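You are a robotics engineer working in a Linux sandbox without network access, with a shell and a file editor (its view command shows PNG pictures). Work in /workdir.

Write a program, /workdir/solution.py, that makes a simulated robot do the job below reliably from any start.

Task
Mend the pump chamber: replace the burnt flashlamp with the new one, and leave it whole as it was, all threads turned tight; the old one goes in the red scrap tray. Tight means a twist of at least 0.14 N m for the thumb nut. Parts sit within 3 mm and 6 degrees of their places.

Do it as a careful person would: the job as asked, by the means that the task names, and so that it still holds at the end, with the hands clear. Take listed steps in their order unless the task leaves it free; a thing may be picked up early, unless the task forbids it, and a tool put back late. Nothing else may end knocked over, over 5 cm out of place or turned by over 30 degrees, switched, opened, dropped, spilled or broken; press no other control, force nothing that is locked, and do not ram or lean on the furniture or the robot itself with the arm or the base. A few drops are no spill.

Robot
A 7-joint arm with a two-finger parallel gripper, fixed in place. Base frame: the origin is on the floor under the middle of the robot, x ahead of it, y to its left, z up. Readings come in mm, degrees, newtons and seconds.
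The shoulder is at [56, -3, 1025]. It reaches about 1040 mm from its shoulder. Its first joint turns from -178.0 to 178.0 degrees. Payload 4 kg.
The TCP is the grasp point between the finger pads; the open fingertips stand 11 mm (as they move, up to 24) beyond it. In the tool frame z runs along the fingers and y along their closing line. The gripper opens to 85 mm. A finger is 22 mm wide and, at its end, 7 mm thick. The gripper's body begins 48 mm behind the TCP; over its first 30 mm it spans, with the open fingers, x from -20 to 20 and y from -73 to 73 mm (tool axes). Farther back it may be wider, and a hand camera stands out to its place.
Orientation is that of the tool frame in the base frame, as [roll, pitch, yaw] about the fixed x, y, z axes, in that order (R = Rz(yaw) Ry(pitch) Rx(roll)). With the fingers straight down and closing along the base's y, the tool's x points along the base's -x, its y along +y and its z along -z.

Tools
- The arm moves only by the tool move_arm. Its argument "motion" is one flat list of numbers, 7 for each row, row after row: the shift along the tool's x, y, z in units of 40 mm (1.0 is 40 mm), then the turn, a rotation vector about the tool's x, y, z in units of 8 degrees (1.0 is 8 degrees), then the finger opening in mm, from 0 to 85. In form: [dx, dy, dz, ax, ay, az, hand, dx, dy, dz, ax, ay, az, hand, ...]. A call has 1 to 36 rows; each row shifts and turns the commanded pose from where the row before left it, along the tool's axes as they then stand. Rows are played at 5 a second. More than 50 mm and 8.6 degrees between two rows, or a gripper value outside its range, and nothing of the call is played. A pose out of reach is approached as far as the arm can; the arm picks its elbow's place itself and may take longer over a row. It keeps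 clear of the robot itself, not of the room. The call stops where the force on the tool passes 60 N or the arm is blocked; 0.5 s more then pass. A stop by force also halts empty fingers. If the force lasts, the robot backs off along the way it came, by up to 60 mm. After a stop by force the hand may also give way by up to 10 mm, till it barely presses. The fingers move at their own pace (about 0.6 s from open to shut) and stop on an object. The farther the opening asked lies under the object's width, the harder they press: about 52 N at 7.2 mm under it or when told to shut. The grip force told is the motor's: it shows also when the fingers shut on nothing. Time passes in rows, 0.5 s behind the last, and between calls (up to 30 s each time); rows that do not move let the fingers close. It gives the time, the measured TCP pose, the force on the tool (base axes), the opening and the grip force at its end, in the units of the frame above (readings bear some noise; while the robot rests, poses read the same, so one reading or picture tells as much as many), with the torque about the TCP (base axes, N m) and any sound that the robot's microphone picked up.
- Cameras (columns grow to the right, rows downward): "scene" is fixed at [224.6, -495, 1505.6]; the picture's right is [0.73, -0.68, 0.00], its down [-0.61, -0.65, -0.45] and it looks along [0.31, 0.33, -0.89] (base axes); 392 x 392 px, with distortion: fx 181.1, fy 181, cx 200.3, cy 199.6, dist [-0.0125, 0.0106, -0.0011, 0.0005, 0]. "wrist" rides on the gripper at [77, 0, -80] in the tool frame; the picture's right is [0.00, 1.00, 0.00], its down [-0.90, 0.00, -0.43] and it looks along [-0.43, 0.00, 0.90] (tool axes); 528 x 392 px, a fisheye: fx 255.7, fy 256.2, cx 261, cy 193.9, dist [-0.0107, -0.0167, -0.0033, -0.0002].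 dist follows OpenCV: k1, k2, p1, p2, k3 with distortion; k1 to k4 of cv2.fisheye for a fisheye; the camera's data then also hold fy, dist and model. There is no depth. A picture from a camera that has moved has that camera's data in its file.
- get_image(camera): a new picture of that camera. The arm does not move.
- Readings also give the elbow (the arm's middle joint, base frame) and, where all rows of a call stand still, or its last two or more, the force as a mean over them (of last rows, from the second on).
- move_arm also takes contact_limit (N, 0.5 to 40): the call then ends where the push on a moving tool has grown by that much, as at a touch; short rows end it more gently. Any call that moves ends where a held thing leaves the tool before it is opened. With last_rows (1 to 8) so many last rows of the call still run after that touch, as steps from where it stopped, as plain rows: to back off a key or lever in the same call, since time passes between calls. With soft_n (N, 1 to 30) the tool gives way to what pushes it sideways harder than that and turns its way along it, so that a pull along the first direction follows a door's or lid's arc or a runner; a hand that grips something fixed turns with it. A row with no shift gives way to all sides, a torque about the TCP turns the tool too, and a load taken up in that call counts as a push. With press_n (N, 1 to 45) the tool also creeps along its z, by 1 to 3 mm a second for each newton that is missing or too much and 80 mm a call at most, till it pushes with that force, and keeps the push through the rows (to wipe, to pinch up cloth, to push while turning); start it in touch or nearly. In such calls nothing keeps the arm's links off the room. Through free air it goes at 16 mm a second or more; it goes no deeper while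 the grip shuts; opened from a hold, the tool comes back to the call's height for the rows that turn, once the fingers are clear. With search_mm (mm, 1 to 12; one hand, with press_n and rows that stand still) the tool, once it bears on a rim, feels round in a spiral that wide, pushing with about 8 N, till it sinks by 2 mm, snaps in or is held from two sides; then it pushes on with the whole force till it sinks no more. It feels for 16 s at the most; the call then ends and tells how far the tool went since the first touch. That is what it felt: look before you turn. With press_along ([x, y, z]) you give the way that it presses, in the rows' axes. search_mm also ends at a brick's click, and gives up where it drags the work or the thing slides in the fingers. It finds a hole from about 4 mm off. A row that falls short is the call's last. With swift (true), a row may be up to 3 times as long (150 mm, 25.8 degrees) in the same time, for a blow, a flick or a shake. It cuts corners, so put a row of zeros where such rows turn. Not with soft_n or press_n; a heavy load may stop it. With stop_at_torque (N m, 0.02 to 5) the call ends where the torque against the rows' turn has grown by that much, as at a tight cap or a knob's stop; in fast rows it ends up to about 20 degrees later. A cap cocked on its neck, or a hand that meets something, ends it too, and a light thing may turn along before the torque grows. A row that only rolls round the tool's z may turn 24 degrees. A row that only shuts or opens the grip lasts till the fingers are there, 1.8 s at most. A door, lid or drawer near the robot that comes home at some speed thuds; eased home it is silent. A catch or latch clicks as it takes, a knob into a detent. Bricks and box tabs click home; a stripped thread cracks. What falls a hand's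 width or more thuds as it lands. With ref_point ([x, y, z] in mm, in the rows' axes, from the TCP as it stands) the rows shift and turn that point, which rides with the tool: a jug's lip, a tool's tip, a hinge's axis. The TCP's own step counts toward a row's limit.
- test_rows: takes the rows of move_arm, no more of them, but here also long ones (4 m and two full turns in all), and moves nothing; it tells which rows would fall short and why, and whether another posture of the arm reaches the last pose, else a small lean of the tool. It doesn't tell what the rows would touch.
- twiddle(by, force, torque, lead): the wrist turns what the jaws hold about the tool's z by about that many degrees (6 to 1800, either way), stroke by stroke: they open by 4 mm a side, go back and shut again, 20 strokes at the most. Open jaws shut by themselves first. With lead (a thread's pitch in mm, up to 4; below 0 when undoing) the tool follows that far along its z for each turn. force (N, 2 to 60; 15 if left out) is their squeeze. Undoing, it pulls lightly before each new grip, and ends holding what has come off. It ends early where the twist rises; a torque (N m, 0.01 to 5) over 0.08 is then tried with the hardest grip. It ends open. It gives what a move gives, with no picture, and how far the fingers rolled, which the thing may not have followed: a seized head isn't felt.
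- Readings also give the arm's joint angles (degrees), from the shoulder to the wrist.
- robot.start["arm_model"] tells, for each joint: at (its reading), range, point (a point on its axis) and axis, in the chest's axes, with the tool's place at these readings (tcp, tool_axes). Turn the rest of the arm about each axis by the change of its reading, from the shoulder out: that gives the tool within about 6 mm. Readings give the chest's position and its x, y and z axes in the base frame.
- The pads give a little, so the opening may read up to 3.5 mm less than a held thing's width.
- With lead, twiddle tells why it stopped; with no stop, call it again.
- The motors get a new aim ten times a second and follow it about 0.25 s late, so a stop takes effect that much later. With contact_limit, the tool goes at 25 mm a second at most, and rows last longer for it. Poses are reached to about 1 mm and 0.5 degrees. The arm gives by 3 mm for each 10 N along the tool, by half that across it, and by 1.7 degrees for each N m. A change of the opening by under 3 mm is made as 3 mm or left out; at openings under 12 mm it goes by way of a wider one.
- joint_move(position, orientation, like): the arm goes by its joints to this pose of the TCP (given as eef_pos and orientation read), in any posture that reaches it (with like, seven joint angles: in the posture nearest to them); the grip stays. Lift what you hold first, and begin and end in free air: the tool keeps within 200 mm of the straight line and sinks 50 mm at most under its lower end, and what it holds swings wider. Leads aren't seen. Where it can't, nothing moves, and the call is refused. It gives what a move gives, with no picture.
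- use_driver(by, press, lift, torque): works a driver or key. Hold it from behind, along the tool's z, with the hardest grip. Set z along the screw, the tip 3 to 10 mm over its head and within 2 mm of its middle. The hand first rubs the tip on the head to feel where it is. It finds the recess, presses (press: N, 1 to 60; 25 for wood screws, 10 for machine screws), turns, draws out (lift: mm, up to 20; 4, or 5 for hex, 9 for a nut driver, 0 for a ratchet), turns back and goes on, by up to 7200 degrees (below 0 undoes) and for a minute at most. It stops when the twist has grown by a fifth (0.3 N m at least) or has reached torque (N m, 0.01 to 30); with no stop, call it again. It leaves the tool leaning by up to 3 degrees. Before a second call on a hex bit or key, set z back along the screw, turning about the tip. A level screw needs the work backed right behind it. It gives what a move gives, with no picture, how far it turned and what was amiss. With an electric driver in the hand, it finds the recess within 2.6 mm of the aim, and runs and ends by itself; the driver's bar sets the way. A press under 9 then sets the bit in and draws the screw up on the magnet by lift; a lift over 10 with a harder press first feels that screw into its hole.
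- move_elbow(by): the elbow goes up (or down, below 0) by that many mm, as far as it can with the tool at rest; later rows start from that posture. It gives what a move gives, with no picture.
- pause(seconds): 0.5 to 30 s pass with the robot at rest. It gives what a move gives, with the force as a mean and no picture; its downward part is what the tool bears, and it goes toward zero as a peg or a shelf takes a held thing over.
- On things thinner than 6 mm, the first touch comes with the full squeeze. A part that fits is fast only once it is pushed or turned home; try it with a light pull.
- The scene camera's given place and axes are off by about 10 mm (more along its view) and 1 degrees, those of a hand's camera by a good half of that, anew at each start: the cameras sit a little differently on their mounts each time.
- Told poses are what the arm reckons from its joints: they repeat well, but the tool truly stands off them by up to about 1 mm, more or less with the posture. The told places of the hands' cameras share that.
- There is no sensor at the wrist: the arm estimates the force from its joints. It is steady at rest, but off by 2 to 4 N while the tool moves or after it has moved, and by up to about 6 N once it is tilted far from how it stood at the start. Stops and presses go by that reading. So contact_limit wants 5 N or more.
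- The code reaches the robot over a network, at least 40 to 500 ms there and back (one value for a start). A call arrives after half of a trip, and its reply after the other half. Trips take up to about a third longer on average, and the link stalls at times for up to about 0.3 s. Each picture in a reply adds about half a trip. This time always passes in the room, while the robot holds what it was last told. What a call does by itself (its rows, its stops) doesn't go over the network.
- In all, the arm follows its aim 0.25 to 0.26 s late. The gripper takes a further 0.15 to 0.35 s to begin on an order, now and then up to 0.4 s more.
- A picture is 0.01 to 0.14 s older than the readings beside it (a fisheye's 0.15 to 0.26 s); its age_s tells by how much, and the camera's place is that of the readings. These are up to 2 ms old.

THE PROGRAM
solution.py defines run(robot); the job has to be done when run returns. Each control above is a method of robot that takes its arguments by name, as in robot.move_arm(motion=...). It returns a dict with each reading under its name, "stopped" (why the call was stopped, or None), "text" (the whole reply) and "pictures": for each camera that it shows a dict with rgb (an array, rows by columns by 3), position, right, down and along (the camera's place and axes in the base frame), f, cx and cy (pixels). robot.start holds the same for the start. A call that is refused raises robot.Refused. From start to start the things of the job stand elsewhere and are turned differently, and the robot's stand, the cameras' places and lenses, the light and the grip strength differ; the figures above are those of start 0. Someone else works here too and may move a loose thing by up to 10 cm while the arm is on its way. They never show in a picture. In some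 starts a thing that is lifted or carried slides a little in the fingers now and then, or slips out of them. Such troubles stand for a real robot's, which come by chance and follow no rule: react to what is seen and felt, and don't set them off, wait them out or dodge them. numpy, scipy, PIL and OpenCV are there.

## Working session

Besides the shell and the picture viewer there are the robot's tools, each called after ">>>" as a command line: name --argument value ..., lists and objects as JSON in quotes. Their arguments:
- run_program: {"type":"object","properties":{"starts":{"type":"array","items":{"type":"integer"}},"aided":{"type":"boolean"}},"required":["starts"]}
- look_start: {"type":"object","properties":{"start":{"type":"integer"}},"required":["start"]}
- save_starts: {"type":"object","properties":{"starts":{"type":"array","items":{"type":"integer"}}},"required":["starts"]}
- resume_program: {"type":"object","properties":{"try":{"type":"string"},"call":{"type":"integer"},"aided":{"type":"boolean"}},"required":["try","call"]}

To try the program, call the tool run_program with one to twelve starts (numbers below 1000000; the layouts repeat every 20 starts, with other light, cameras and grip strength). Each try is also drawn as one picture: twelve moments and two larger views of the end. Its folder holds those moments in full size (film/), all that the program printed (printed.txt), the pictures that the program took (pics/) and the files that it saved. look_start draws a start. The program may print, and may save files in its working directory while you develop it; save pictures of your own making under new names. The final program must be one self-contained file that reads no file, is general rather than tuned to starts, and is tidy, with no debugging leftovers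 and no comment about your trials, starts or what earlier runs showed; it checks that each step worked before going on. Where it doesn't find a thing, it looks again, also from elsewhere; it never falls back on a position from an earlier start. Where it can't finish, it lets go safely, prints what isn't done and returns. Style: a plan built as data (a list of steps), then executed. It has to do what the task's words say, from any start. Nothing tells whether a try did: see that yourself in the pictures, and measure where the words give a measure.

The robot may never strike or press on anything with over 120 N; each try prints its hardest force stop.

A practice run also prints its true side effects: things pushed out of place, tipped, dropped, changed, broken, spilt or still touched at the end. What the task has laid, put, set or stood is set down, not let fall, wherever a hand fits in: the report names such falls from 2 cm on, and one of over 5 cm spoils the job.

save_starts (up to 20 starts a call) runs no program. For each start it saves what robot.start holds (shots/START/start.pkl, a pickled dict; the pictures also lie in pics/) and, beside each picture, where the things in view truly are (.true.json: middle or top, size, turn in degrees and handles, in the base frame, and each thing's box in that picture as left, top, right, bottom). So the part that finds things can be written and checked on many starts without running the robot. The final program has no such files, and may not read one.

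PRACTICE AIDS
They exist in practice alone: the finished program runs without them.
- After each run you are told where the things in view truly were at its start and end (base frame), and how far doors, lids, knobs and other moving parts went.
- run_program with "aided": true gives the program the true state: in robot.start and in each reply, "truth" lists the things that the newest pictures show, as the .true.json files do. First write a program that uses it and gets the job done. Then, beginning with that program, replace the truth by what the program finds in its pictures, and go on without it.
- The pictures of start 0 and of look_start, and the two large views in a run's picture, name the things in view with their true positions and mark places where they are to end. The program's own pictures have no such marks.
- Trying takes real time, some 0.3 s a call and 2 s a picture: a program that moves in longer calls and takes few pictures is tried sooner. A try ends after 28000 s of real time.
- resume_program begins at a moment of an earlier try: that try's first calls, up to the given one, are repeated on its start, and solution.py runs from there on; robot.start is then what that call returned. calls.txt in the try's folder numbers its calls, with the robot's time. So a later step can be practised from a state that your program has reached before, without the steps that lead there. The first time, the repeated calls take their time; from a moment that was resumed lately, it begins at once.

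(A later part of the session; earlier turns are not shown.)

```bash
cd /workdir && ls && ls dev
```

```text
all_scene.png
all_wrist.png
dev
m.png
m2.png
m_clip.png
m_cover.png
m_hood.png
m_nut.png
pics
runs
shots
solution.py
start0
a1.py
base.py
build.sh
cal.pkl
cases.py
data.py
drop.py
e1.py
e2.py
e3.py
e4.py
e5.py
e6.py
e7.py
e8.py
eye.py
eye_v1.py
head.py
job.py
job_v1.py
mont.py
probe.py
sm.sh
sol.py
t1.py
t2.py
t3.py
t4.py
t5.py
t6.py
t7.py
t8.py
u1.py
u2.py
u3.py
u4.py
u5.py
u6.py
vis.py
```

```bash
cd /workdir && cat dev/head.py dev/eye.py
```

```text
"""Replaces the flashlamp of a pump chamber.

The hand camera is first calibrated on the chamber itself. Each thing is then found by laying its outline on the
pictures, the chamber is taken apart and put together again in the order of PLAN, and each step is checked by sight,
touch or sound, and tried afresh if it went wrong. Lengths are in mm, angles in degrees, forces in N.
"""
import functools
import itertools
import re
from dataclasses import dataclass
from typing import Callable

import cv2
import numpy as np
from scipy import ndimage
from scipy.spatial import ConvexHull
from scipy.spatial.transform import Rotation


# ------------------------------------------------------------------------------------------------------ geometry

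UP = np.array([0.0, 0.0, 1.0])
DOWN = np.diag([-1.0, 1.0, -1.0])       # the tool's axes when it points straight down
QUARTER_TURNS = Rotation.create_group("O").as_matrix().round()


def turn(vector):
    """The matrix of a rotation vector given in degrees."""
    return Rotation.from_rotvec(np.asarray(vector, float), degrees=True).as_matrix()


def yawed(angle):
    return turn([0, 0, angle])


def ramp(value, low, high):
    return np.clip((value - low) / (high - low), 0, 1)


def lattice(spans, cell):
    """A grid of points that fills a box, its faces included, at most cell apart."""
    steps = [np.linspace(low, high, int(np.ceil(abs(high - low) / cell)) + 1) for low, high in spans]
    return np.stack(np.meshgrid(*steps, indexing="ij"), -1)


def skin(spans, cell):
    """Points all over the faces of a box."""
    points = lattice(spans, cell)
    inner = np.zeros(points.shape[:3], bool)
    inner[1:-1, 1:-1, 1:-1] = True
    return points[~inner]


class Pose:
    def __init__(self, position, axes=np.eye(3)):
        self.p, self.R = np.array(position, float), np.array(axes, float)

    def __matmul__(self, other):
        return Pose(self.place(other.p), self.R @ other.R)

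    def place(self, points):
        return np.asarray(points, float) @ self.R.T + self.p

    def local(self, points):
        return (np.asarray(points, float) - self.p) @ self.R

    def inverse(self):
        return Pose(-self.p @ self.R, self.R.T)

    def nudged(self, step):
        """This pose after a shift (mm) and a turn (degrees) along its own axes."""
        return self @ Pose(step[:3], turn(step[3:]))

    def raised(self, height):
        return Pose(self.p + [0, 0, height], self.R)

    def squared_to(self, direction):
        """This pose turned the least that lays one of its axes along a direction."""
        along = direction @ self.R
        nearest = np.abs(along).argmax()
        swing = np.cross(self.R[:, nearest] * np.sign(along[nearest]), direction)
        sine = np.linalg.norm(swing) + 1e-12
        return Pose(self.p, turn(swing / sine * np.degrees(np.arcsin(sine))) @ self.R)

    def step_to(self, other):
        """The shift and turn that nudged needs to make the other pose of this one."""
        return np.r_[self.local(other.p), Rotation.from_matrix(self.R.T @ other.R).as_rotvec(degrees=True)]

    @property
    def yaw(self):
        return np.degrees(np.arctan2(self.R[1, 0], self.R[0, 0]))

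    @property
    def tilt(self):
        return np.degrees(np.arccos(np.clip(self.R[2, 2], -1, 1)))


# -------------------------------------------------------------------------------------------------------- seeing


def hue_mask(rgb, hue, spread, saturation, value):
    """How surely (0 to 1) each colour is of the given hue and at least so strong and bright."""
    hsv = cv2.cvtColor(np.asarray(rgb, np.float32).reshape(-1, 1, 3), cv2.COLOR_RGB2HSV).reshape(rgb.shape)
    off = np.abs((hsv[..., 0] - hue + 180) % 360 - 180)
    return (ramp(off, spread + 4, spread) * ramp(hsv[..., 1], saturation - 0.1, saturation)
            * ramp(hsv[..., 2], 0.7 * value, value))


class Shot:
    """A white-balanced picture of the hand camera with its geometry."""

    def __init__(self, picture, mount, tool, opening):
        rgb = picture["rgb"].astype(np.float32)
        pixels = rgb[::4, ::4].reshape(-1, 3)
        pixels = pixels[(pixels.min(1) > 30) & (pixels.max(1) < 240)]
        gain = np.ones(3)
        for limit in (0.4, 0.25, 0.15):
            scaled = pixels * gain
            grey = scaled[np.ptp(scaled, axis=1) < limit * scaled.max(1)].mean(0)
            gain *= grey.mean() / grey
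        self.rgb = (rgb * gain).astype(np.float32)
        axes = np.column_stack([picture["right"], picture["down"], picture["along"]])
        self.told = Pose(picture["position"], Rotation.from_matrix(axes).as_matrix())
        self.mount, self.tool, self.fingers = mount, tool, finger_solids(opening)
        self.focal = np.array([picture["f"], picture["fy"]], float)
        self.centre = np.array([picture["cx"], picture["cy"]], float)
        self.dist = np.array(picture["dist"], float)

    @property
    def camera(self):
        return self.told.nudged(self.mount)

    def project(self, points, camera=None):
        q = (camera or self.camera).local(points)
        radius = np.hypot(q[..., 0], q[..., 1]) + 1e-9
        angle = np.minimum(np.arctan2(radius, q[..., 2]), 1.5)
        scale = angle * np.polyval(np.r_[self.dist[::-1], 1], angle ** 2) / radius
        return q[..., :2] * scale[..., None] * self.focal + self.centre

    def shows(self, points):
        """Which points lie in the picture and are not hidden by the hand."""
        pixels, (rows, columns) = self.project(points), self.rgb.shape[:2]
        seen = (pixels > 3).all(-1) & (pixels < [columns - 4, rows - 4]).all(-1)
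        seen &= np.linalg.norm(pixels - self.centre, axis=-1) < columns / 2 - 9
        eye, points = self.tool.local(self.camera.p), self.tool.local(points)
        for finger in self.fingers:
            seen &= finger.entry(eye, points) > 1
        return seen

    def sample(self, pixels):
        pixels = pixels.astype(np.float32)
        return cv2.remap(self.rgb, pixels[..., 0], pixels[..., 1], cv2.INTER_CUBIC, borderMode=cv2.BORDER_REPLICATE)


class Paint:
    """A surface's colour: mixes of red, green and blue in which it stands out, and the range of its hue."""

    def __init__(self, mixes, *shade):
        self.mixes, self.shade = np.array(mixes, np.float32).reshape(-1, 3), shade

    def mask(self, rgb):
        return hue_mask(rgb, *self.shade)


BLUE = Paint((-1, 0, 1), 214, 14, 0.35, 22)
YELLOW = Paint((0.5, 0.5, -1), 52, 14, 0.25, 60)
GOLD = Paint((0.5, 0.5, -1), 45, 13, 0.3, 25)
COPPER = Paint((1, -0.3, -0.7), 21, 9, 0.4, 30)
RED = Paint((1, -0.5, -0.5), 0, 9, 0.4, 50)
DARK = Paint((-1 / 3, -1 / 3, -1 / 3))
GLASS = Paint((-1.4, 0.1, 1.6))
STEEL = Paint((1.5, 0, -1.5))
SOOT = Paint([(-0.6, 0, 0), (2, 0, -2)])


def glare(rgb):
    """How much each colour is that of a yellow or red metal with the light shining off it."""
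    red, green, blue = np.moveaxis(rgb, -1, 0)
    return ramp(red, 225, 245) * ramp(red - blue, 15, 45) * ramp(green - blue, 10, 25)


def sooty(rgb):
    warmth = rgb[..., 0] - rgb[..., 2]
    return ramp(rgb[..., 0], 190, 140) * ramp(warmth, 3, 9) * ramp(warmth, 70, 35)


def any_of(*colours):
    return lambda rgb: np.max([colour(rgb) for colour in colours], 0)


class Solid:
    """A convex prism: an anticlockwise outline drawn out along one axis."""

    def __init__(self, outline, low, high, paint=None, axis=2):
        outline = np.array(outline, float)
        n = len(outline)
        side = np.roll(outline, -1, 0) - outline
        side = np.c_[side[:, 1], -side[:, 0], np.zeros(n)] / np.linalg.norm(side, axis=1, keepdims=True)
        points = np.vstack([np.c_[outline, np.full(n, z)] for z in (low, high)])
        self.points = np.roll(points, axis + 1, 1)
        self.normals = np.roll(np.vstack([side, [0, 0, -1], [0, 0, 1]]), axis + 1, 1)
        self.offsets = (self.points @ self.normals.T).max(0)
        self.edges = np.array([edge for i in range(n) for edge in (
            (i, (i + 1) % n, i, n), (n + i, n + (i + 1) % n, i, n + 1), (i, n + i, (i - 1) % n, i))])
        self.paint = paint

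    def entry(self, eye, points):
        """At what share of the way from the eye to each point its ray enters the solid (inf: never)."""
        speed = (points - eye) @ self.normals.T
        share = (self.offsets - self.normals @ eye) / np.where(np.abs(speed) < 1e-9, 1e-9, speed)
        enter = np.where(speed < 0, share, 0).max(-1)
        return np.where(enter < np.where(speed >= 0, share, np.inf).min(-1), enter, np.inf)

    def rim(self, eye, spacing):
        """Points on the outline that the eye sees, with the directions along it and out of it."""
        facing = self.normals @ eye > self.offsets
        points, along, outward = [], [], []
        for a, b, one, other in self.edges[facing[self.edges[:, 2]] != facing[self.edges[:, 3]]]:
            edge = self.points[b] - self.points[a]
            length = np.linalg.norm(edge)
            if length < 0.6:
                continue
            n = max(1, int(length / spacing))
            out = np.cross(edge, self.points[a] - eye)
            out *= np.sign(out @ (self.normals[one] + self.normals[other])) / np.linalg.norm(out)
            points.append(self.points[a] + edge * ((np.arange(n) + 0.5) / n)[:, None])
            along += [edge / length] * n
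            outward += [out] * n
        return np.vstack(points), np.array(along), np.array(outward)


def box(x, y, z, paint=None):
    (x0, x1), (y0, y1), (z0, z1) = [(-v / 2, v / 2) if np.isscalar(v) else sorted(v) for v in (x, y, z)]
    return Solid([(x0, y0), (x1, y0), (x1, y1), (x0, y1)], z0, z1, paint)


def rod(diameter, low, high, paint=None, axis=2, centre=(0, 0)):
    angles = np.arange(20) * np.pi / 10
    return Solid(np.c_[np.cos(angles), np.sin(angles)] * diameter * 0.503 + centre, low, high, paint, axis)


def channel(length, width, height, wall, roof, paint):
    return [box(length, width, (height / 2 - roof, height / 2), paint)] + [
        box(length, (s * width / 2, s * (width / 2 - wall)), height, paint) for s in (-1, 1)]


def fingertip(opening):
    """How far the fingertips stand beyond the TCP."""
    return np.interp(opening, [20, 40, 57, 72, 85], [24, 22.5, 19.7, 16, 11])


def finger_solids(opening):
    tip, half = fingertip(opening), opening / 2
    return [box(70, 90, (-90, -50))] + [solid for s in (-1, 1) for solid in (
        box(24, (s * (half + 1.5), s * (half + 13)), (tip - 40, tip + 1)),
        box(40, (s * (half + 1.5), s * 75), (-70, tip - 34)))]


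def outline(shot, solids, pose, spacing=2.5):
    """The points of a thing's outline that a shot shows: in the thing's axes, in pixels, their normals, paints."""
    eye = pose.local(shot.camera.p)
    found = []
    for solid in solids:
        if solid.paint is None:
            continue
        points, along, outward = solid.rim(eye, spacing)
        seen = shot.shows(pose.place(points))
        for other in solids:
            if other is not solid:
                entry = other.entry(eye, points + outward * 0.6)
                seen &= np.isinf(entry) if other.paint is solid.paint else entry > 0.99
        pixels, ahead, beside = [shot.project(pose.place(points + d * 0.5)) for d in (0, along, outward)]
        normals = (ahead - pixels) @ [[0, 1], [-1, 0]]
        normals *= np.sign((normals * (beside - pixels)).sum(1, keepdims=True))
        normals /= np.linalg.norm(normals, axis=1, keepdims=True) + 1e-9
        if seen.any():
            found.append((points[seen], pixels[seen], normals[seen], solid.paint))
    return found


def match_edges(shot, solids, pose, reach):
    """Seeks the colour edge within reach (pixels) of each outline point."""
    steps = np.arange(-reach - 2.5, reach + 2.6, 0.5)
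    matches = []
    for points, pixels, normals, paint in outline(shot, solids, pose):
        line = pixels[:, None] + steps[:, None] * normals[:, None]
        colours = np.mean([shot.sample(line + k * normals[:, None, ::-1] * [1, -1]) for k in (-1, 0, 1)], 0)
        level = colours @ paint.mixes.T
        fall = np.maximum(level[:, 3:-5] + level[:, 2:-6] - level[:, 5:-3] - level[:, 6:-2], 0).max(-1) / 2
        score = fall[:, 1:-1] * (fall[:, 1:-1] >= np.maximum(fall[:, :-2], fall[:, 2:]))
        if paint.shade:
            mask = paint.mask(colours)
            score = score * mask[:, 1:-9] * (1 - 0.9 * mask[:, 10:])
        best = np.argmax(np.minimum(score, 25 + 0.2 * score) * np.exp(-(steps[5:-5] / reach) ** 2), 1)
        rows = np.arange(len(best))
        before, peak, after = [fall[rows, best + k] for k in range(3)]
        offset = steps[best + 5] + np.clip(0.25 * (after - before) / np.maximum(2 * peak - before - after, 1e-3), -1, 1)
        matches.append((points, pixels + offset[:, None] * normals, normals, ramp(score[rows, best], 4, 20)))
    return [np.concatenate(column) for column in zip(*matches)]


def settle(residuals, state, sigma, weights, scale):
    """Robust least squares; sigma holds how far each unknown is expected to lie from zero."""
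    state = state.copy()
    free = np.flatnonzero(sigma)
    for _ in range(4):
        error = residuals(state)
        slopes = np.column_stack([residuals(state + 0.02 * np.eye(len(state))[i]) - error for i in free]) / 0.02
        weighted = slopes.T * weights / (1 + (error / scale) ** 2) ** 2
        prior = 1 / sigma[free] ** 2
        state[free] -= np.linalg.solve(weighted @ slopes + np.diag(prior), weighted @ error + prior * state[free])
    return state


def fit(shots, solids, guess, sigma, reaches=(8, 4, 2, 1.5), calibrate=False):
    """Lays a thing's outline on the shots. Gives its pose and the share of the outline that lies on an edge.

    The share is taken for its ends and for its sides, and the lesser counts. With calibrate, the camera's seat on
    its mount is fitted too.
    """
    mount = shots[0].mount
    state = np.r_[np.zeros(6), mount]
    sigma = np.r_[sigma, np.multiply([6, 6, 6, 1, 1, 1], calibrate)]

    def residuals(state):
        pose = guess.nudged(state[:6])
        return np.concatenate([((shot.project(pose.place(points), shot.told.nudged(state[6:])) - pixels)
                                * normals).sum(1) for shot, (points, pixels, normals, _) in matches])

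    for reach in reaches:
        matches = [(shot, match_edges(shot, solids, guess.nudged(state[:6]), reach)) for shot in shots]
        matches = [(shot, match) for shot, match in matches if match]
        if not matches:
            return guess, 0.0
        weights = np.concatenate([match[3] for _, match in matches])
        state = settle(residuals, state, sigma, weights, 0.8 * reach)
        mount[:] = state[6:]
    error = residuals(state)
    on_edge = (weights > 0.2) & (np.abs(error) < 1.2)
    level_axes = np.argsort(np.abs(guess.R[2]))[:2]
    leverage = [(residuals(state + np.eye(12)[axis]) - error) ** 2 + 1e-9 for axis in level_axes]
    return guess.nudged(state[:6]), min(np.average(on_edge, weights=share) for share in leverage)


def evidence(shots, solids, pose):
    """How many points of a thing's outline lie on an edge, less half of those that do not."""
    total = 0
    for shot in shots:
        match = match_edges(shot, solids, pose, 1.5)
        if match:
            points, pixels, normals, weights = match
            error = ((shot.project(pose.place(points)) - pixels) * normals).sum(1)
            total += np.where((weights > 0.2) & (np.abs(error) < 1), 1, -0.5).sum()
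    return total


def seek(shots, face, colour, centre, radius, levels):
    """Level poses near centre at which all shots show a patch of this colour, the likeliest first.

    The face gives the patch's length, its width and its height over the thing's middle.
    """
    length, width, rise = face
    cell = max(2.0, width / 12)
    border = max(6.0, 2 * cell)

    def grid(span):
        steps = np.arange(-int(span / cell), int(span / cell) + 1) * cell
        return np.stack(np.meshgrid(steps, steps, [0.0]), -1)[:, :, 0]

    offsets, patch = grid(radius + length / 2 + border), grid(np.hypot(length, width) / 2 + border)
    stencils = {}
    for yaw in range(0, 180, 4 if length > 4 * width else 10):
        beyond = (np.abs(patch @ yawed(yaw))[..., :2] - [length / 2, width / 2]).max(-1)
        face, ring = beyond < 0, (beyond > 1) & (beyond < 1 + border)
        stencils[yaw] = (face / face.sum() - ring / ring.sum()).astype(np.float32)
    best = np.zeros(offsets.shape)
    for level in levels:
        points = offsets + [centre[0], centre[1], level + rise]
        plans = [np.where(shot.shows(points), colour(shot.sample(shot.project(points))), np.nan) for shot in shots]
        plan = np.nan_to_num(np.fmin.reduce(plans)).astype(np.float32)
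        for yaw, stencil in stencils.items():
            score = cv2.filter2D(plan, -1, stencil)
            better = score > best[..., 0]
            best[better, 0], best[better, 1:] = score[better], (level, yaw)
    scores = best[..., 0] * (np.linalg.norm(offsets, axis=-1) < radius)
    poses = []
    while scores.max() > 0.15 and len(poses) < 8:
        at = np.unravel_index(scores.argmax(), scores.shape)
        poses.append(Pose(offsets[at] + [centre[0], centre[1], best[at][1]], yawed(best[at][2])))
        apart = np.abs((offsets - offsets[at]) @ poses[-1].R)
        scores[(apart[..., 0] < 0.7 * length) & (apart[..., 1] < width)] = 0
    return poses


def carve(shots, colour, grid):
    """How surely each point of a grid lies within something of this colour, by the two shots that doubt it most."""
    points = grid.reshape(len(grid), -1, 3)
    views = [np.where(shot.shows(points), colour(shot.sample(shot.project(points))), np.nan) for shot in shots]
    return np.nan_to_num(np.sort(views, 0)[:2].mean(0)).reshape(grid.shape[:3])


def tumble(grid, filled, solids, rng, tries=300):
    """Poses, any way up, at which a thing fills what has been carved out of a grid, the likeliest first."""
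    hull = ConvexHull(np.vstack([solid.points for solid in solids]))
    size, corner, cell = hull.max_bound - hull.min_bound, grid[0, 0, 0], grid[1, 1, 1] - grid[0, 0, 0]
    cloud = rng.uniform(hull.min_bound - 6, hull.max_bound + 6, (5000, 3))
    beyond = (np.c_[cloud, np.ones(len(cloud))] @ hull.equations.T).max(1)
    probes = np.vstack([cloud[(beyond < -1) & (beyond > -6)][:120], cloud[beyond > 1.5][:120]])

    def score(states):
        places = probes @ turn(-states[:, 3:]) + states[:, None, :3]
        values = ndimage.map_coordinates(filled, np.moveaxis((places - corner) / cell, -1, 0), order=1)
        return values[:, :120].mean(1) - values[:, 120:].mean(1)

    odds = ndimage.uniform_filter(filled.astype(float), int(size.min() / cell.max())).clip(0).ravel() ** 3 + 1e-12
    states = np.c_[rng.choice(grid.reshape(-1, 3), tries, p=odds / odds.sum()), rng.normal(0, 70, (tries, 3))]
    best = score(states)
    for spread in np.geomspace(1, 0.1, 120):
        steps = rng.normal(0, spread, states.shape) * rng.random((tries, 1)) * np.repeat([0.15 * size.max(), 40], 3)
        scores = score(states + steps)
        better = scores > best
        states[better] += steps[better]
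        best[better] = scores[better]
    return [Pose(states[i, :3], turn(states[i, 3:])) for i in np.argsort(-best) if best[i] > 0.12]
```

```bash
cd /workdir && sed -n 1,520p dev/job.py
```

```text
# ---------------------------------------------------------------------------------------------------- the things


@dataclass(frozen=True, eq=False)
class Grasp:
    """A way to hold a part."""

    pose: Pose              # the tool, in the part's axes
    width: float            # the part's width between the fingers
    opening: float          # the fingers' opening to go round it
    squeeze: float          # the opening asked to hold it
    depth: float            # how far the hand has to back off to be clear of it
    plain: bool = False     # the grasp from above by which the part is taken out and put in


@dataclass(frozen=True, eq=False)
class Kind:
    """A sort of thing. Its axes lie in its middle: x along it, z up. The fingers close along its y."""

    size: tuple
    solids: list
    colour: Callable        # how much a colour is its own
    grip: float = 0         # the TCP's height over its middle
    opening: float = 0
    squeeze: float = 0
    entry: float = 0        # how far over its seat it is clear of the chamber
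    gate: float = 0         # how far over its seat the fit becomes close
    carry: float = 0        # how far over the bench it is kept while it is carried, beyond the usual gap
    waist: float = 0        # how far along its z it is held when it has fallen over
    fallen: list = None     # its solids when it has fallen over, if it needs others then
    round_about: int = None  # the axis about which it is round

    def sigma(self, *values):
        """How far a pose may be off along and about each axis; turns that change nothing are left out."""
        sigma = np.array(values, float)
        if self.round_about is not None:
            sigma[3 + self.round_about] = 0
        return sigma

    def level_sigma(self, pose, shift, angle):
        """The same for a thing that can only have slid and turned on what bears it."""
        upward = pose.R[2] ** 2
        return self.sigma(*(shift + (0.3 - shift) * upward), *(angle * upward.round(2)))

    def alike(self, pose, other):
        """Whether the thing looks about the same in two poses."""
        along, _, up = (pose.R * other.R).sum(0)
        return np.linalg.norm(pose.p - other.p) < 8 and up > 0.95 and (self.round_about == 2 or abs(along) > 0.97)

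    def laid_flat(self, pose, level):
        """A pose tipped onto the nearest face and set on a level."""
        axes = pose.squared_to(UP).R
        return Pose([*pose.p[:2], level + np.abs(axes[2]) @ self.size / 2], axes)

    def plain_grasp(self, angle=0):
        return Grasp(Pose([0, 0, self.grip], yawed(angle) @ DOWN), self.size[1], self.opening, self.squeeze,
                     self.size[2] / 2 + 36 - self.grip, plain=True)


def lamp_kind(glass, caps, colour):
    solids = [rod(10, -55, 55, glass, 0), rod(12, -77, -55, caps, 0), rod(12, 55, 77, caps, 0)]
    return Kind((154, 12, 12), solids, colour,
                grip=20, opening=28, squeeze=6, entry=18, gate=6, carry=20, round_about=0)


LABEL = box(85, 28, (24.2, 24.3), YELLOW)
NUT = Kind((22, 22, 21), [rod(20.6, -2.3, 10.2, GOLD), rod(12.4, -10.5, -2.3, GOLD), rod(6.2, 10.3, 10.4, DARK),
                          rod(6.2, -10.7, -10.6, DARK)], any_of(GOLD.mask, glare),
           grip=16.5, opening=36, squeeze=10, entry=18, gate=16, waist=3, round_about=2)
COVER = Kind((216, 57, 48), [box(216, 56.8, (23.9, 24), BLUE), LABEL], any_of(BLUE.mask, YELLOW.mask),
             grip=18, opening=72, squeeze=45, entry=72, gate=23, fallen=[box(216, 56.8, 48, BLUE), LABEL])
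HOOD = Kind((96, 40, 40), channel(95.1, 38.8, 39.1, 3.3, 2.1, GOLD), any_of(GOLD.mask, glare),
            grip=23, opening=52, squeeze=30, entry=42, gate=6)
CLIP = Kind((18, 32, 28), channel(17.2, 31.4, 27.6, 4.3, 11.5, COPPER), any_of(COPPER.mask, glare),
            grip=21, opening=44, squeeze=20, entry=20, gate=12)
NEW_LAMP = lamp_kind(GLASS, STEEL, lambda rgb: ramp(rgb.min(-1), 40, 170))
OLD_LAMP = lamp_kind(SOOT, SOOT, sooty)
TRAY = Kind((200, 90, 22), [box(199, 89, 22, RED)], RED.mask)
LAMPS = (NEW_LAMP, OLD_LAMP)

# The chamber's axes lie in the middle of its shut cover: x along it, y toward the robot.
PARTS = {
    "left nut": (NUT, (99, 0, 34.5)),
    "right nut": (NUT, (-99, 0, 34.5)),
    "cover": (COVER, (0, 0, 0)),
    "hood": (HOOD, (0, 0, -4)),
    "left clip": (CLIP, (65, 0, 4)),
    "right clip": (CLIP, (-65, 0, 4)),
    "burnt lamp": (OLD_LAMP, (0, 0, 0)),
    "new lamp": (NEW_LAMP, (0, 0, 0)),
}
SHUT_CHAMBER = COVER.solids + [rod(22, 24, 45, centre=(x, 0)) for x in (-99, 99)]
FIXTURES = [                            # what stands fast or is to be left alone: x, y, length, width, top
    (0, 0, 292, 76, -23), (0, 0, 170, 30, 8), (99, 0, 8, 8, 47), (-99, 0, 8, 8, 47),    # base, holders, studs
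    (-180, -110, 16, 16, 56), (-20, -165, 180, 160, 2), (-250, -350, 900, 400, 56),     # post, glasses, optics
]
BENCH_LEVEL = -49.5                     # the bench top, in the chamber's axes
BENCH = ((-470, 125), (-10, 186))       # the stretch of it on which parts are set aside
TRAY_FLOOR, REST_HEIGHT = 4, 19.5       # how far over the bench a lamp lies in the tray and on its rest
THREAD_LENGTH, THREAD_PITCH, NUT_TORQUE = 6, 1, 0.3
TRAVEL_HEIGHT = 112                     # over the bench, for the lowest point of the empty hand
TRAVEL_GAP = 10                         # between hand or load and what they pass over
SEEN = 0.42                             # the share of an outline that proves a thing to be there

# Places over the chamber from which the camera is calibrated: position, roll from the chamber's x, lean.
CALIBRATION_VIEWS = [
    ((0, 70, 150), 90, (0, 20, 0)), ((0, 20, 140), 45, (0, 0, 0)), ((30, 0, 105), 0, (0, 0, 0)),
    ((0, 40, 105), 90, (0, 0, 0)), ((-30, 0, 105), 180, (0, 0, 0)), ((-20, 0, 100), 90, (25, 10, 0)),
    ((20, 0, 100), 90, (-25, 10, 0)), ((0, 70, 85), 90, (0, 35, 0)),
]
WORKING_VIEWS = [((x, 0, 92), 0, (0, 0, 0)) for x in (99, 20, -60)]

# Where a part is tried when it bears on something short of its seat: the way its fit is closest, and the other way.
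NUDGES = [(0, 0), (0, 0), (0.6, 0), (-0.6, 0), (0, 0.9), (0, -0.9), (1.2, 0), (-1.2, 0), (0.7, 0.9), (-0.7, -0.9),
          (0.7, -0.9), (-0.7, 0.9), (1.8, 0), (-1.8, 0), (0, 1.8), (0, -1.8)]


@dataclass(eq=False)
class Part:
    name: str
    kind: Kind
    seat: Pose = None       # its place in the chamber
    pose: Pose = None       # where it was last seen or set down
    home: Pose = None       # where it belongs when it is not in the chamber, if it has such a place
    lost: bool = False      # it is not at pose, only somewhere near
    handled: bool = False   # it has been in the fingers
    knocks: int = 0         # how often the fingers have met something on their way round it, where it lies now

    @property
    def in_chamber(self):
        return np.linalg.norm((self.pose.p - self.seat.p)[:2]) < 10 and self.pose.tilt < 15


class Trouble(Exception):
    """A step did not go as meant and has to be tried afresh."""


class Dropped(Trouble):
    """The held part has left the fingers."""


# ------------------------------------------------------------------------------------------------------- the arm

SHOULDER = np.array([60.0, 0.0, 1025.0])
UPPER_ARM, FOREARM, WRIST_BEHIND_TCP, WRIST_REACH = 420, 314, 310, 720
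SURVEY_LEAN = (0, 25, 0)                # points the hand camera straight down


def hand_axes(roll, lean=(0, 0, 0)):
    return yawed(roll) @ DOWN @ turn(lean)


def bearing(position):
    x, y, _ = np.moveaxis(position - SHOULDER, -1, 0)
    return np.degrees(np.arctan2(y, x))


def roll_and_lean(tool, near):
    """A tool pose's roll, counted within half a turn of near, and its lean from straight down."""
    roll = (np.degrees(np.arctan2(-tool.R[0, 1], tool.R[1, 1])) - near + 180) % 360 + near - 180
    return np.r_[roll, Rotation.from_matrix(hand_axes(roll).T @ tool.R).as_rotvec(degrees=True)]


def overreach(tool):
    """How far a tool pose would have to come toward the robot to be within reach."""
    wrist = tool.p - WRIST_BEHIND_TCP * tool.R[:, 2] - SHOULDER
    return np.hypot(wrist[..., 0], wrist[..., 1]) - np.sqrt(np.maximum(WRIST_REACH ** 2 - wrist[..., 2] ** 2, 0))


def within_reach(tool):
    wrist = tool.place([0, 0, -WRIST_BEHIND_TCP])
    return Pose(tool.p - yawed(bearing(wrist))[:, 0] * max(overreach(tool), 0), tool.R)


def comes_easily(tool):
    """Whether the arm takes a leaning tool pose with its elbow up and no joint near its end."""
    wrist = tool.p - WRIST_BEHIND_TCP * tool.R[:, 2] - SHOULDER
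    span, heading = np.linalg.norm(wrist, axis=-1), bearing(wrist + SHOULDER)
    sag = np.arccos(np.clip((FOREARM ** 2 + span ** 2 - UPPER_ARM ** 2) / (2 * FOREARM * span), -1, 1))
    pitch, toward = np.arcsin(wrist[..., 2] / span) - sag, np.radians(heading)
    forearm = np.stack([np.cos(pitch) * np.cos(toward), np.cos(pitch) * np.sin(toward), np.sin(pitch)], -1)
    roll = (roll_and_lean(tool, 0)[0] - heading) % 360
    return (span > 330) & (overreach(tool.raised(45)) < 0) & (forearm @ tool.R[:, 2] > -0.25) & (abs(roll - 180) < 140)


@functools.lru_cache
def hand_points(opening, sweep=0):
    """Points all over the fingers, knuckles, body, camera and wrist, as they come in along the tool by sweep."""
    half, tip = opening / 2, fingertip(opening - 16)
    pieces = [((-11, 11), (s * (half - 8), s * (half + 12)), (-14, tip), 8) for s in (-1, 1)]
    pieces += [((-20, 20), (-half - 33, half + 33), (-42, -14), 10), ((-24, 24), (-75, 75), (-85, -42), 12),
               ((25, 105), (-28, 28), (-105, -55), 12), ((-46, 46), (-46, 46), (-350, -85), 16)]
    return np.vstack([skin((x, y, (back - sweep * (back < -14), front)), cell) for x, y, (back, front), cell in pieces])


class Arm:
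    def __init__(self, robot):
        self.robot, self.reply = robot, robot.start
        self.opening = 85.0         # the opening asked of the fingers
        self.mount = np.zeros(6)    # how the camera sits off its told place
        self.snaps = 0              # how many clips have been heard to snap

    @property
    def tool(self):
        axes = Rotation.from_euler("xyz", self.reply["orientation"], degrees=True).as_matrix()
        return Pose(self.reply["eef_pos"], axes)

    @property
    def width(self):
        return self.reply["grip_width"]

    def call(self, control, **arguments):
        """Runs one control and gives why it stopped ("" if it ran to its end)."""
        try:
            self.reply = getattr(self.robot, control)(**arguments)
        except self.robot.Refused as refusal:
            raise Trouble(f"the robot refused a move: {refusal}")
        self.snaps += any(line.startswith("heard") and "snap" in line for line in self.reply["text"].splitlines())
        stopped = self.reply["stopped"] or ""
        if "left the tool" in stopped:
            raise Dropped("it slipped out of the fingers")
        return stopped

    def look(self):
        picture = self.robot.get_image(camera="wrist")["pictures"]["wrist"]
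        return Shot(picture, self.mount, self.tool, self.width)

    def play(self, rows, **options):
        """Plays rows of six with the opening asked. Tells whether a contact limit ended them."""
        for first in range(0, len(rows), 36):
            motion = [float(value) for row in rows[first:first + 36] for value in (*row, self.opening)]
            stopped = self.call("move_arm", motion=motion, **options)
            if "as much as was asked" in stopped:
                return True
            if stopped:
                raise Trouble(f"the arm was {stopped}")
        return False

    def line_to(self, goal, step):
        """The poses along a straight move. A large roll goes the way that keeps the last joint within its range."""
        tool = self.tool
        start = roll_and_lean(tool, 180 + bearing(tool.p) + self.reply["joint angles"][6])
        end = roll_and_lean(goal, start[0])
        if abs(end[0] - start[0]) > 20:
            end = roll_and_lean(goal, 180 + bearing(goal.p))
        count = int(np.ceil(max(np.linalg.norm(goal.p - tool.p) / step, np.linalg.norm(end - start) / 8, 1)))
        return [Pose(position, hand_axes(angles[0], angles[1:])) for position, angles in
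                zip(np.linspace(tool.p, goal.p, count + 1), np.linspace(start, end, count + 1))]

    def follow(self, poses, **options):
        rows = [a.step_to(b) / [40, 40, 40, 8, 8, 8] for a, b in zip(poses, poses[1:])]
        return self.play(rows + [np.zeros(6)], **options)

    def is_at(self, goal):
        return np.linalg.norm(self.tool.p - goal.p) < 4

    def go(self, goal, step=35.0, **options):
        """Moves straight to a tool pose, by step mm a row. Tells whether a contact limit stopped it short."""
        for _ in range(3):
            if self.follow(self.line_to(goal, step), **options):
                return True
            if self.is_at(goal):
                return False
        raise Trouble("a place is out of reach")

    def line_up(self, goal):
        """Repeats the last bit of a move until the tool stands closely on the goal."""
        for _ in range(3):
            if np.linalg.norm((self.tool.p - goal.p)[:2]) > 0.35:
                self.go(goal)

    def sink(self, depth, force):
        """Goes slowly straight down. Tells whether it touched with that force."""
        row = np.r_[self.tool.R.T @ [0, 0, -2 / 40], 0, 0, 0]
        return self.play([row] * int(np.ceil(depth / 2)) + [np.zeros(6)], contact_limit=force)

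    def set_fingers(self, opening):
        self.opening = opening
        self.play([np.zeros(6)])

    def twiddle(self, **arguments):
        """Turns the thing between the fingers. Gives why that stopped and how far the fingers rolled."""
        stopped = self.call("twiddle", **arguments)
        rolled = re.search(r"fingers rolled: (-?[\d.]+)", self.reply["text"])
        return stopped, abs(float(rolled.group(1))) if rolled else 0.0


# --------------------------------------------------------------------------------------------- room on the bench


class Block:
    """An upright box about a pose (or about many places at once), from low to high over the pose's middle."""

    def __init__(self, pose, length, width, low, high=1000.0, shift=0.0):
        self.axes = yawed(pose.yaw)[:2, :2].T
        self.centre = pose.p[..., :2] + shift * self.axes[0]
        self.half = np.array([length, width]) / 2
        self.low, self.high = pose.p[..., 2].min() + low, pose.p[..., 2].max() + high

    def gap(self, other):
        if self.low >= other.high or other.low >= self.high:
            return np.inf
        axes = np.vstack([self.axes, other.axes])
        spans = np.abs(axes @ self.axes.T) @ self.half + np.abs(axes @ other.axes.T) @ other.half
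        return (np.abs((self.centre - other.centre) @ axes.T) - spans).max(-1)


class Relief:
    """A map of how high things stand on the bench, each widened by a margin."""

    CELL, CELLS = 2, 900

    def __init__(self, blocks, margin, centre, floor):
        self.corner = centre[:2] - self.CELL * self.CELLS / 2
        self.heights = np.full((self.CELLS, self.CELLS), floor, np.float32)
        for block in sorted(blocks, key=lambda block: block.high):
            corners = block.centre + ([[1, 1], [1, -1], [-1, -1], [-1, 1]] * (block.half + margin)) @ block.axes
            cv2.fillConvexPoly(self.heights, self.cells(corners), float(max(block.high, floor)))

    def cells(self, points):
        return ((points[..., :2] - self.corner) / self.CELL + 0.5).astype(np.int32)

    def headroom(self, points):
        """How far a set of points (or each of many sets) could sink."""
        cells = self.cells(points).clip(0, self.CELLS - 1)
        return (points[..., 2] - self.heights[cells[..., 1], cells[..., 0]]).min(-1)


def body_block(kind, pose):
    """The upright box round a thing, however it lies."""
    x, y, _ = pose.R[:, np.abs(pose.R[2]).round(1).argmin()]
    level = Pose(pose.p, yawed(np.degrees(np.arctan2(y, x))))
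    length, width, height = np.abs(level.R.T @ pose.R) @ kind.size
    return Block(level, length, width, -height / 2, height / 2)


def body_points(kind):
    return skin([(-extent / 2, extent / 2) for extent in kind.size], 10)


def hand_blocks(kind, pose):
    """The room that the open hand takes round a part: fingertips, knuckles, body and camera."""
    return [Block(pose, 24, kind.opening + 26, kind.grip - 24), Block(pose, 40, kind.opening + 66, kind.grip + 14),
            Block(pose, 48, 150, kind.grip + 42), Block(pose, 80, 56, kind.grip + 55, shift=-65)]


def sight_block(kind, pose):
    """The room that has to be free for the camera to see a part's near end."""
    return Block(pose, 30, kind.size[1], 12 - kind.size[2] / 2, shift=-kind.size[0] / 2 - 10)


def least_gap(blocks, others):
    return functools.reduce(np.minimum, (block.gap(other) for block in blocks for other in others), 100.0)


# ------------------------------------------------------------------------------------------ righting a fallen part


@functools.lru_cache
def all_grasps(kind):
    """The ways to hold a part across two of its faces that keep the rest of the hand off it."""
    size, grasps = np.array(kind.size), []
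    holds = (0, size[0] / 2 - 20, 20 - size[0] / 2) if size[0] > 60 else (0,)
    for axis, side, angle, hold in itertools.product(np.flatnonzero(size < 60), (1, -1), range(0, 360, 15), holds):
        width, across = size[axis], side * np.eye(3)[axis]
        toward = turn(angle * across) @ np.roll(across, 1)
        middle = np.array([hold, 0, kind.waist]) * (across == 0)
        pose = Pose(middle - fingertip(width) * toward, np.column_stack([np.cross(across, toward), across, toward]))
        hand = hand_points(width + 16)
        clear = (np.abs(pose.place(hand[hand[:, 2] <= -14])) > size / 2).any(1).all()
        misses_walls = axis == 2 and abs(toward[1]) < 0.7
        if clear and not misses_walls:
            grasps.append(Grasp(pose, width, width + 16, width - 12, depth=46))
    return grasps


class Righting:
    """The cheapest series of grasps and places on the bench by which a part comes to stand upright and free."""

    def __init__(self, part, blocks, chamber):
        kind, bench = part.kind, chamber.p[2] + BENCH_LEVEL
        self.part, self.grasps, self.bench = part, all_grasps(kind), bench
        self.tight, self.wide = [Relief(blocks, margin, chamber.p, bench) for margin in (2, 14)]
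        spots = chamber.place(lattice([np.add(span, (25, -25)) for span in BENCH] + [(0, 0)], 35).reshape(-1, 3))
        self.places, efforts = [], []
        for yaw, quarter in itertools.product((0, 30, 60), QUARTER_TURNS):
            lying = kind.laid_flat(Pose(chamber.p, yawed(chamber.yaw + yaw) @ quarter), bench)
            places = Pose(np.c_[spots[:, :2], np.full(len(spots), lying.p[2])], lying.R)
            body = places.p[:, None] + body_points(kind) @ lying.R.T
            outside = np.abs(chamber.local(body)[..., :2] - np.mean(BENCH, 1)) > np.ptp(BENCH, axis=1) / 2 + 5
            unfit = outside.any((1, 2)) | (self.wide.headroom(body) < -1)
            self.places.append(places)
            efforts.append([self.effort(grasp, places) + np.where(unfit, np.inf, 0) for grasp in self.grasps])
        self.efforts = np.array(efforts)    # by the way it lies, the grasp and the spot
        upright = np.array([places.tilt < 1 for places in self.places])
        from_above = np.array([grasp.pose.R[2, 2] < -0.99 and abs(grasp.pose.R[1, 1]) > 0.99
                               and abs(grasp.pose.p[0]) < 1 for grasp in self.grasps])
        self.to_go = np.where(upright[:, None], self.efforts[:, from_above].min(1), np.inf)
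        for _ in range(4):
            self.after_grasp = (self.efforts + self.to_go[:, None]).min((0, 2))
            self.to_go = np.minimum(self.to_go, (self.efforts + self.after_grasp[:, None]).min(1))

    def effort(self, grasp, places):
        """How hard a grasp is to take or give up with the part in each of some places: by lean and lack of room."""
        tool = Pose(places.p + places.R @ grasp.pose.p, places.R @ grasp.pose.R)
        camera_rise, slant, downward = tool.R[2] * [1, 1, -1]
        lever = np.linalg.norm((places.R @ grasp.pose.place([0, 0, fingertip(grasp.width)]))[:2])
        if downward < -0.01 or camera_rise < -0.6 or abs(slant) > 0.72 or lever > 30:
            return np.full(len(tool.p), np.inf)
        hand = hand_points(grasp.opening, sweep=80) @ tool.R.T
        hand = tool.p[:, None] + hand[hand[:, 2] < max(self.bench + TRAVEL_HEIGHT - tool.p[0, 2], 0)]
        crowding = np.maximum(0.5 - self.tight.headroom(hand), 0) + 0.04 * np.clip(4 - self.wide.headroom(hand), 0, 30)
        return np.where(comes_easily(tool), 1 + (1 - downward) + 2 * abs(slant) + crowding, np.inf)

    def first_grasp(self, rng):
        """The grasp to begin with; after knocks, others get a chance."""
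        here = Pose([self.part.pose.p], self.part.pose.R)
        cost = np.array([self.effort(grasp, here)[0] for grasp in self.grasps]) + self.after_grasp
        if np.isinf(cost.min()):
            raise Trouble(f"the {self.part.name} lies where the hand cannot take it")
        return self.grasps[np.argmin(cost + self.part.knocks * rng.random(len(cost)))]

    def place_for(self, grasp):
        """Where and how to set down the part that is held by a grasp."""
        cost = self.efforts[:, self.grasps.index(grasp)] + self.to_go
        cost += [np.linalg.norm(places.p - self.part.pose.p, axis=1) / 500 for places in self.places]
        if np.isinf(cost.min()):
            raise Trouble(f"there is no room to turn the {self.part.name} over")
        way, spot = np.unravel_index(cost.argmin(), cost.shape)
        return Pose(self.places[way].p[spot], self.places[way].R)


# ------------------------------------------------------------------------------------------------------- the job


class Job:
    def __init__(self, robot):
        self.arm = Arm(robot)
        self.parts = {name: Part(name, kind) for name, (kind, _) in PARTS.items()}
        self.chamber = self.tray = self.bench = None
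        self.held = self.grasp = None       # the part in the fingers, and how it was taken
        self.in_hand = None                 # its pose in the tool's axes
        self.bad_spots = []
        self.rng = np.random.default_rng(0)

    # Getting about

    def way_to(self, goal):
        """The poses of a move over everything that stands between. A load is kept low, so that it cannot fall far."""
        if self.held:
            points = np.vstack([hand_points(self.grasp.opening), self.in_hand.place(body_points(self.held.kind))])
            relief, way = self.relief(15, self.held, self.held.kind.carry), self.arm.line_to(goal, 15)
        else:
            points = np.vstack([hand_points(85), hand_points(20)])
            relief, way = self.relief(15, None, TRAVEL_HEIGHT - TRAVEL_GAP), self.arm.line_to(goal, 35)
        straight = np.array([pose.p[2] for pose in way])
        needed = straight - [relief.headroom(pose.place(points)) for pose in way] + TRAVEL_GAP
        kept = [0, -1] if self.held else slice(None)
        needed[kept] = np.maximum(needed, straight)[kept]
        rows_apart = np.abs(np.subtract.outer(range(len(way)), range(len(way))))
        heights = (needed - 25 * np.maximum(rows_apart - 1, 0)).max(1)
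        return [within_reach(pose.raised(rise)) for pose, rise in zip(way, heights - straight)]

    def cross_to(self, goal):
        """Brings the tool over a pose, as low as the way there allows."""
        for _ in range(3):
            way = self.way_to(goal)
            if not self.arm.is_at(way[0]):
                self.arm.go(way[0], step=15 if self.held else 35)
            self.arm.follow([self.arm.tool] + way[1:])
            if self.arm.is_at(way[-1]):
                return
        raise Trouble("a place is out of reach")

    def travel(self, goal, opening=None):
        """Takes the empty hand up, across and down to a pose; the fingers are set before the way down."""
        tool = self.arm.tool
        if np.linalg.norm((goal.p - tool.p)[:2]) > 15 or np.linalg.norm(tool.step_to(goal)[3:]) > 10:
            self.cross_to(goal)
        if opening is not None and opening != self.arm.opening:
            self.arm.set_fingers(opening)
        if not self.arm.is_at(goal):
            self.arm.go(goal)

    def tool_for(self, pose, height=0):
        """The tool pose that puts the held part so far over a pose."""
        return (pose @ self.in_hand.inverse()).raised(height)

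    # Looking

    def look_from(self, tool):
        """Takes a picture from a tool pose, or from as much higher as there is room."""
        room = self.relief(25, self.held).headroom(within_reach(tool).place(hand_points(85)))
        tool = within_reach(tool.raised(max(20 - room, 0)))
        if self.held:
            self.cross_to(tool)
        else:
            self.travel(tool, 85)
        return self.arm.look()

    def view_from_above(self, place, height):
        distance = np.clip(np.hypot(*(place - SHOULDER)[:2]) - 60, 250, None)
        position = SHOULDER * [1, 1, 0] + yawed(bearing(place)) @ [distance, 0, self.bench + height]
        return self.look_from(Pose(position, hand_axes(180 + bearing(place), SURVEY_LEAN)))

    def survey(self, centre, radius):
        """Yields pictures of the bench round a place, each from another side."""
        for side in ((0.4, 0, 0), (-0.4, 0, 0), (0, 0.5, 0), (0, -0.5, 0), (-0.9, 0, 0), (0.9, 0, 0)):
            yield self.view_from_above(centre + radius * self.chamber.R @ side, 130 + 0.4 * radius)

    def views_round(self, place):
        """Close pictures of a place from four sides."""
        rolls = [bearing(place) + roll for roll in (45, 135, 225, 315)]
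        position = np.array([*place[:2], max(self.bench + 136, place[2] + 80)])
        return [self.look_from(Pose(position - 35 * yawed(roll)[:, 0], hand_axes(roll))) for roll in rolls]

    def levels(self, part):
        """The heights of a part's middle when it stands on the bench, in the tray, in its seat or at its home."""
```

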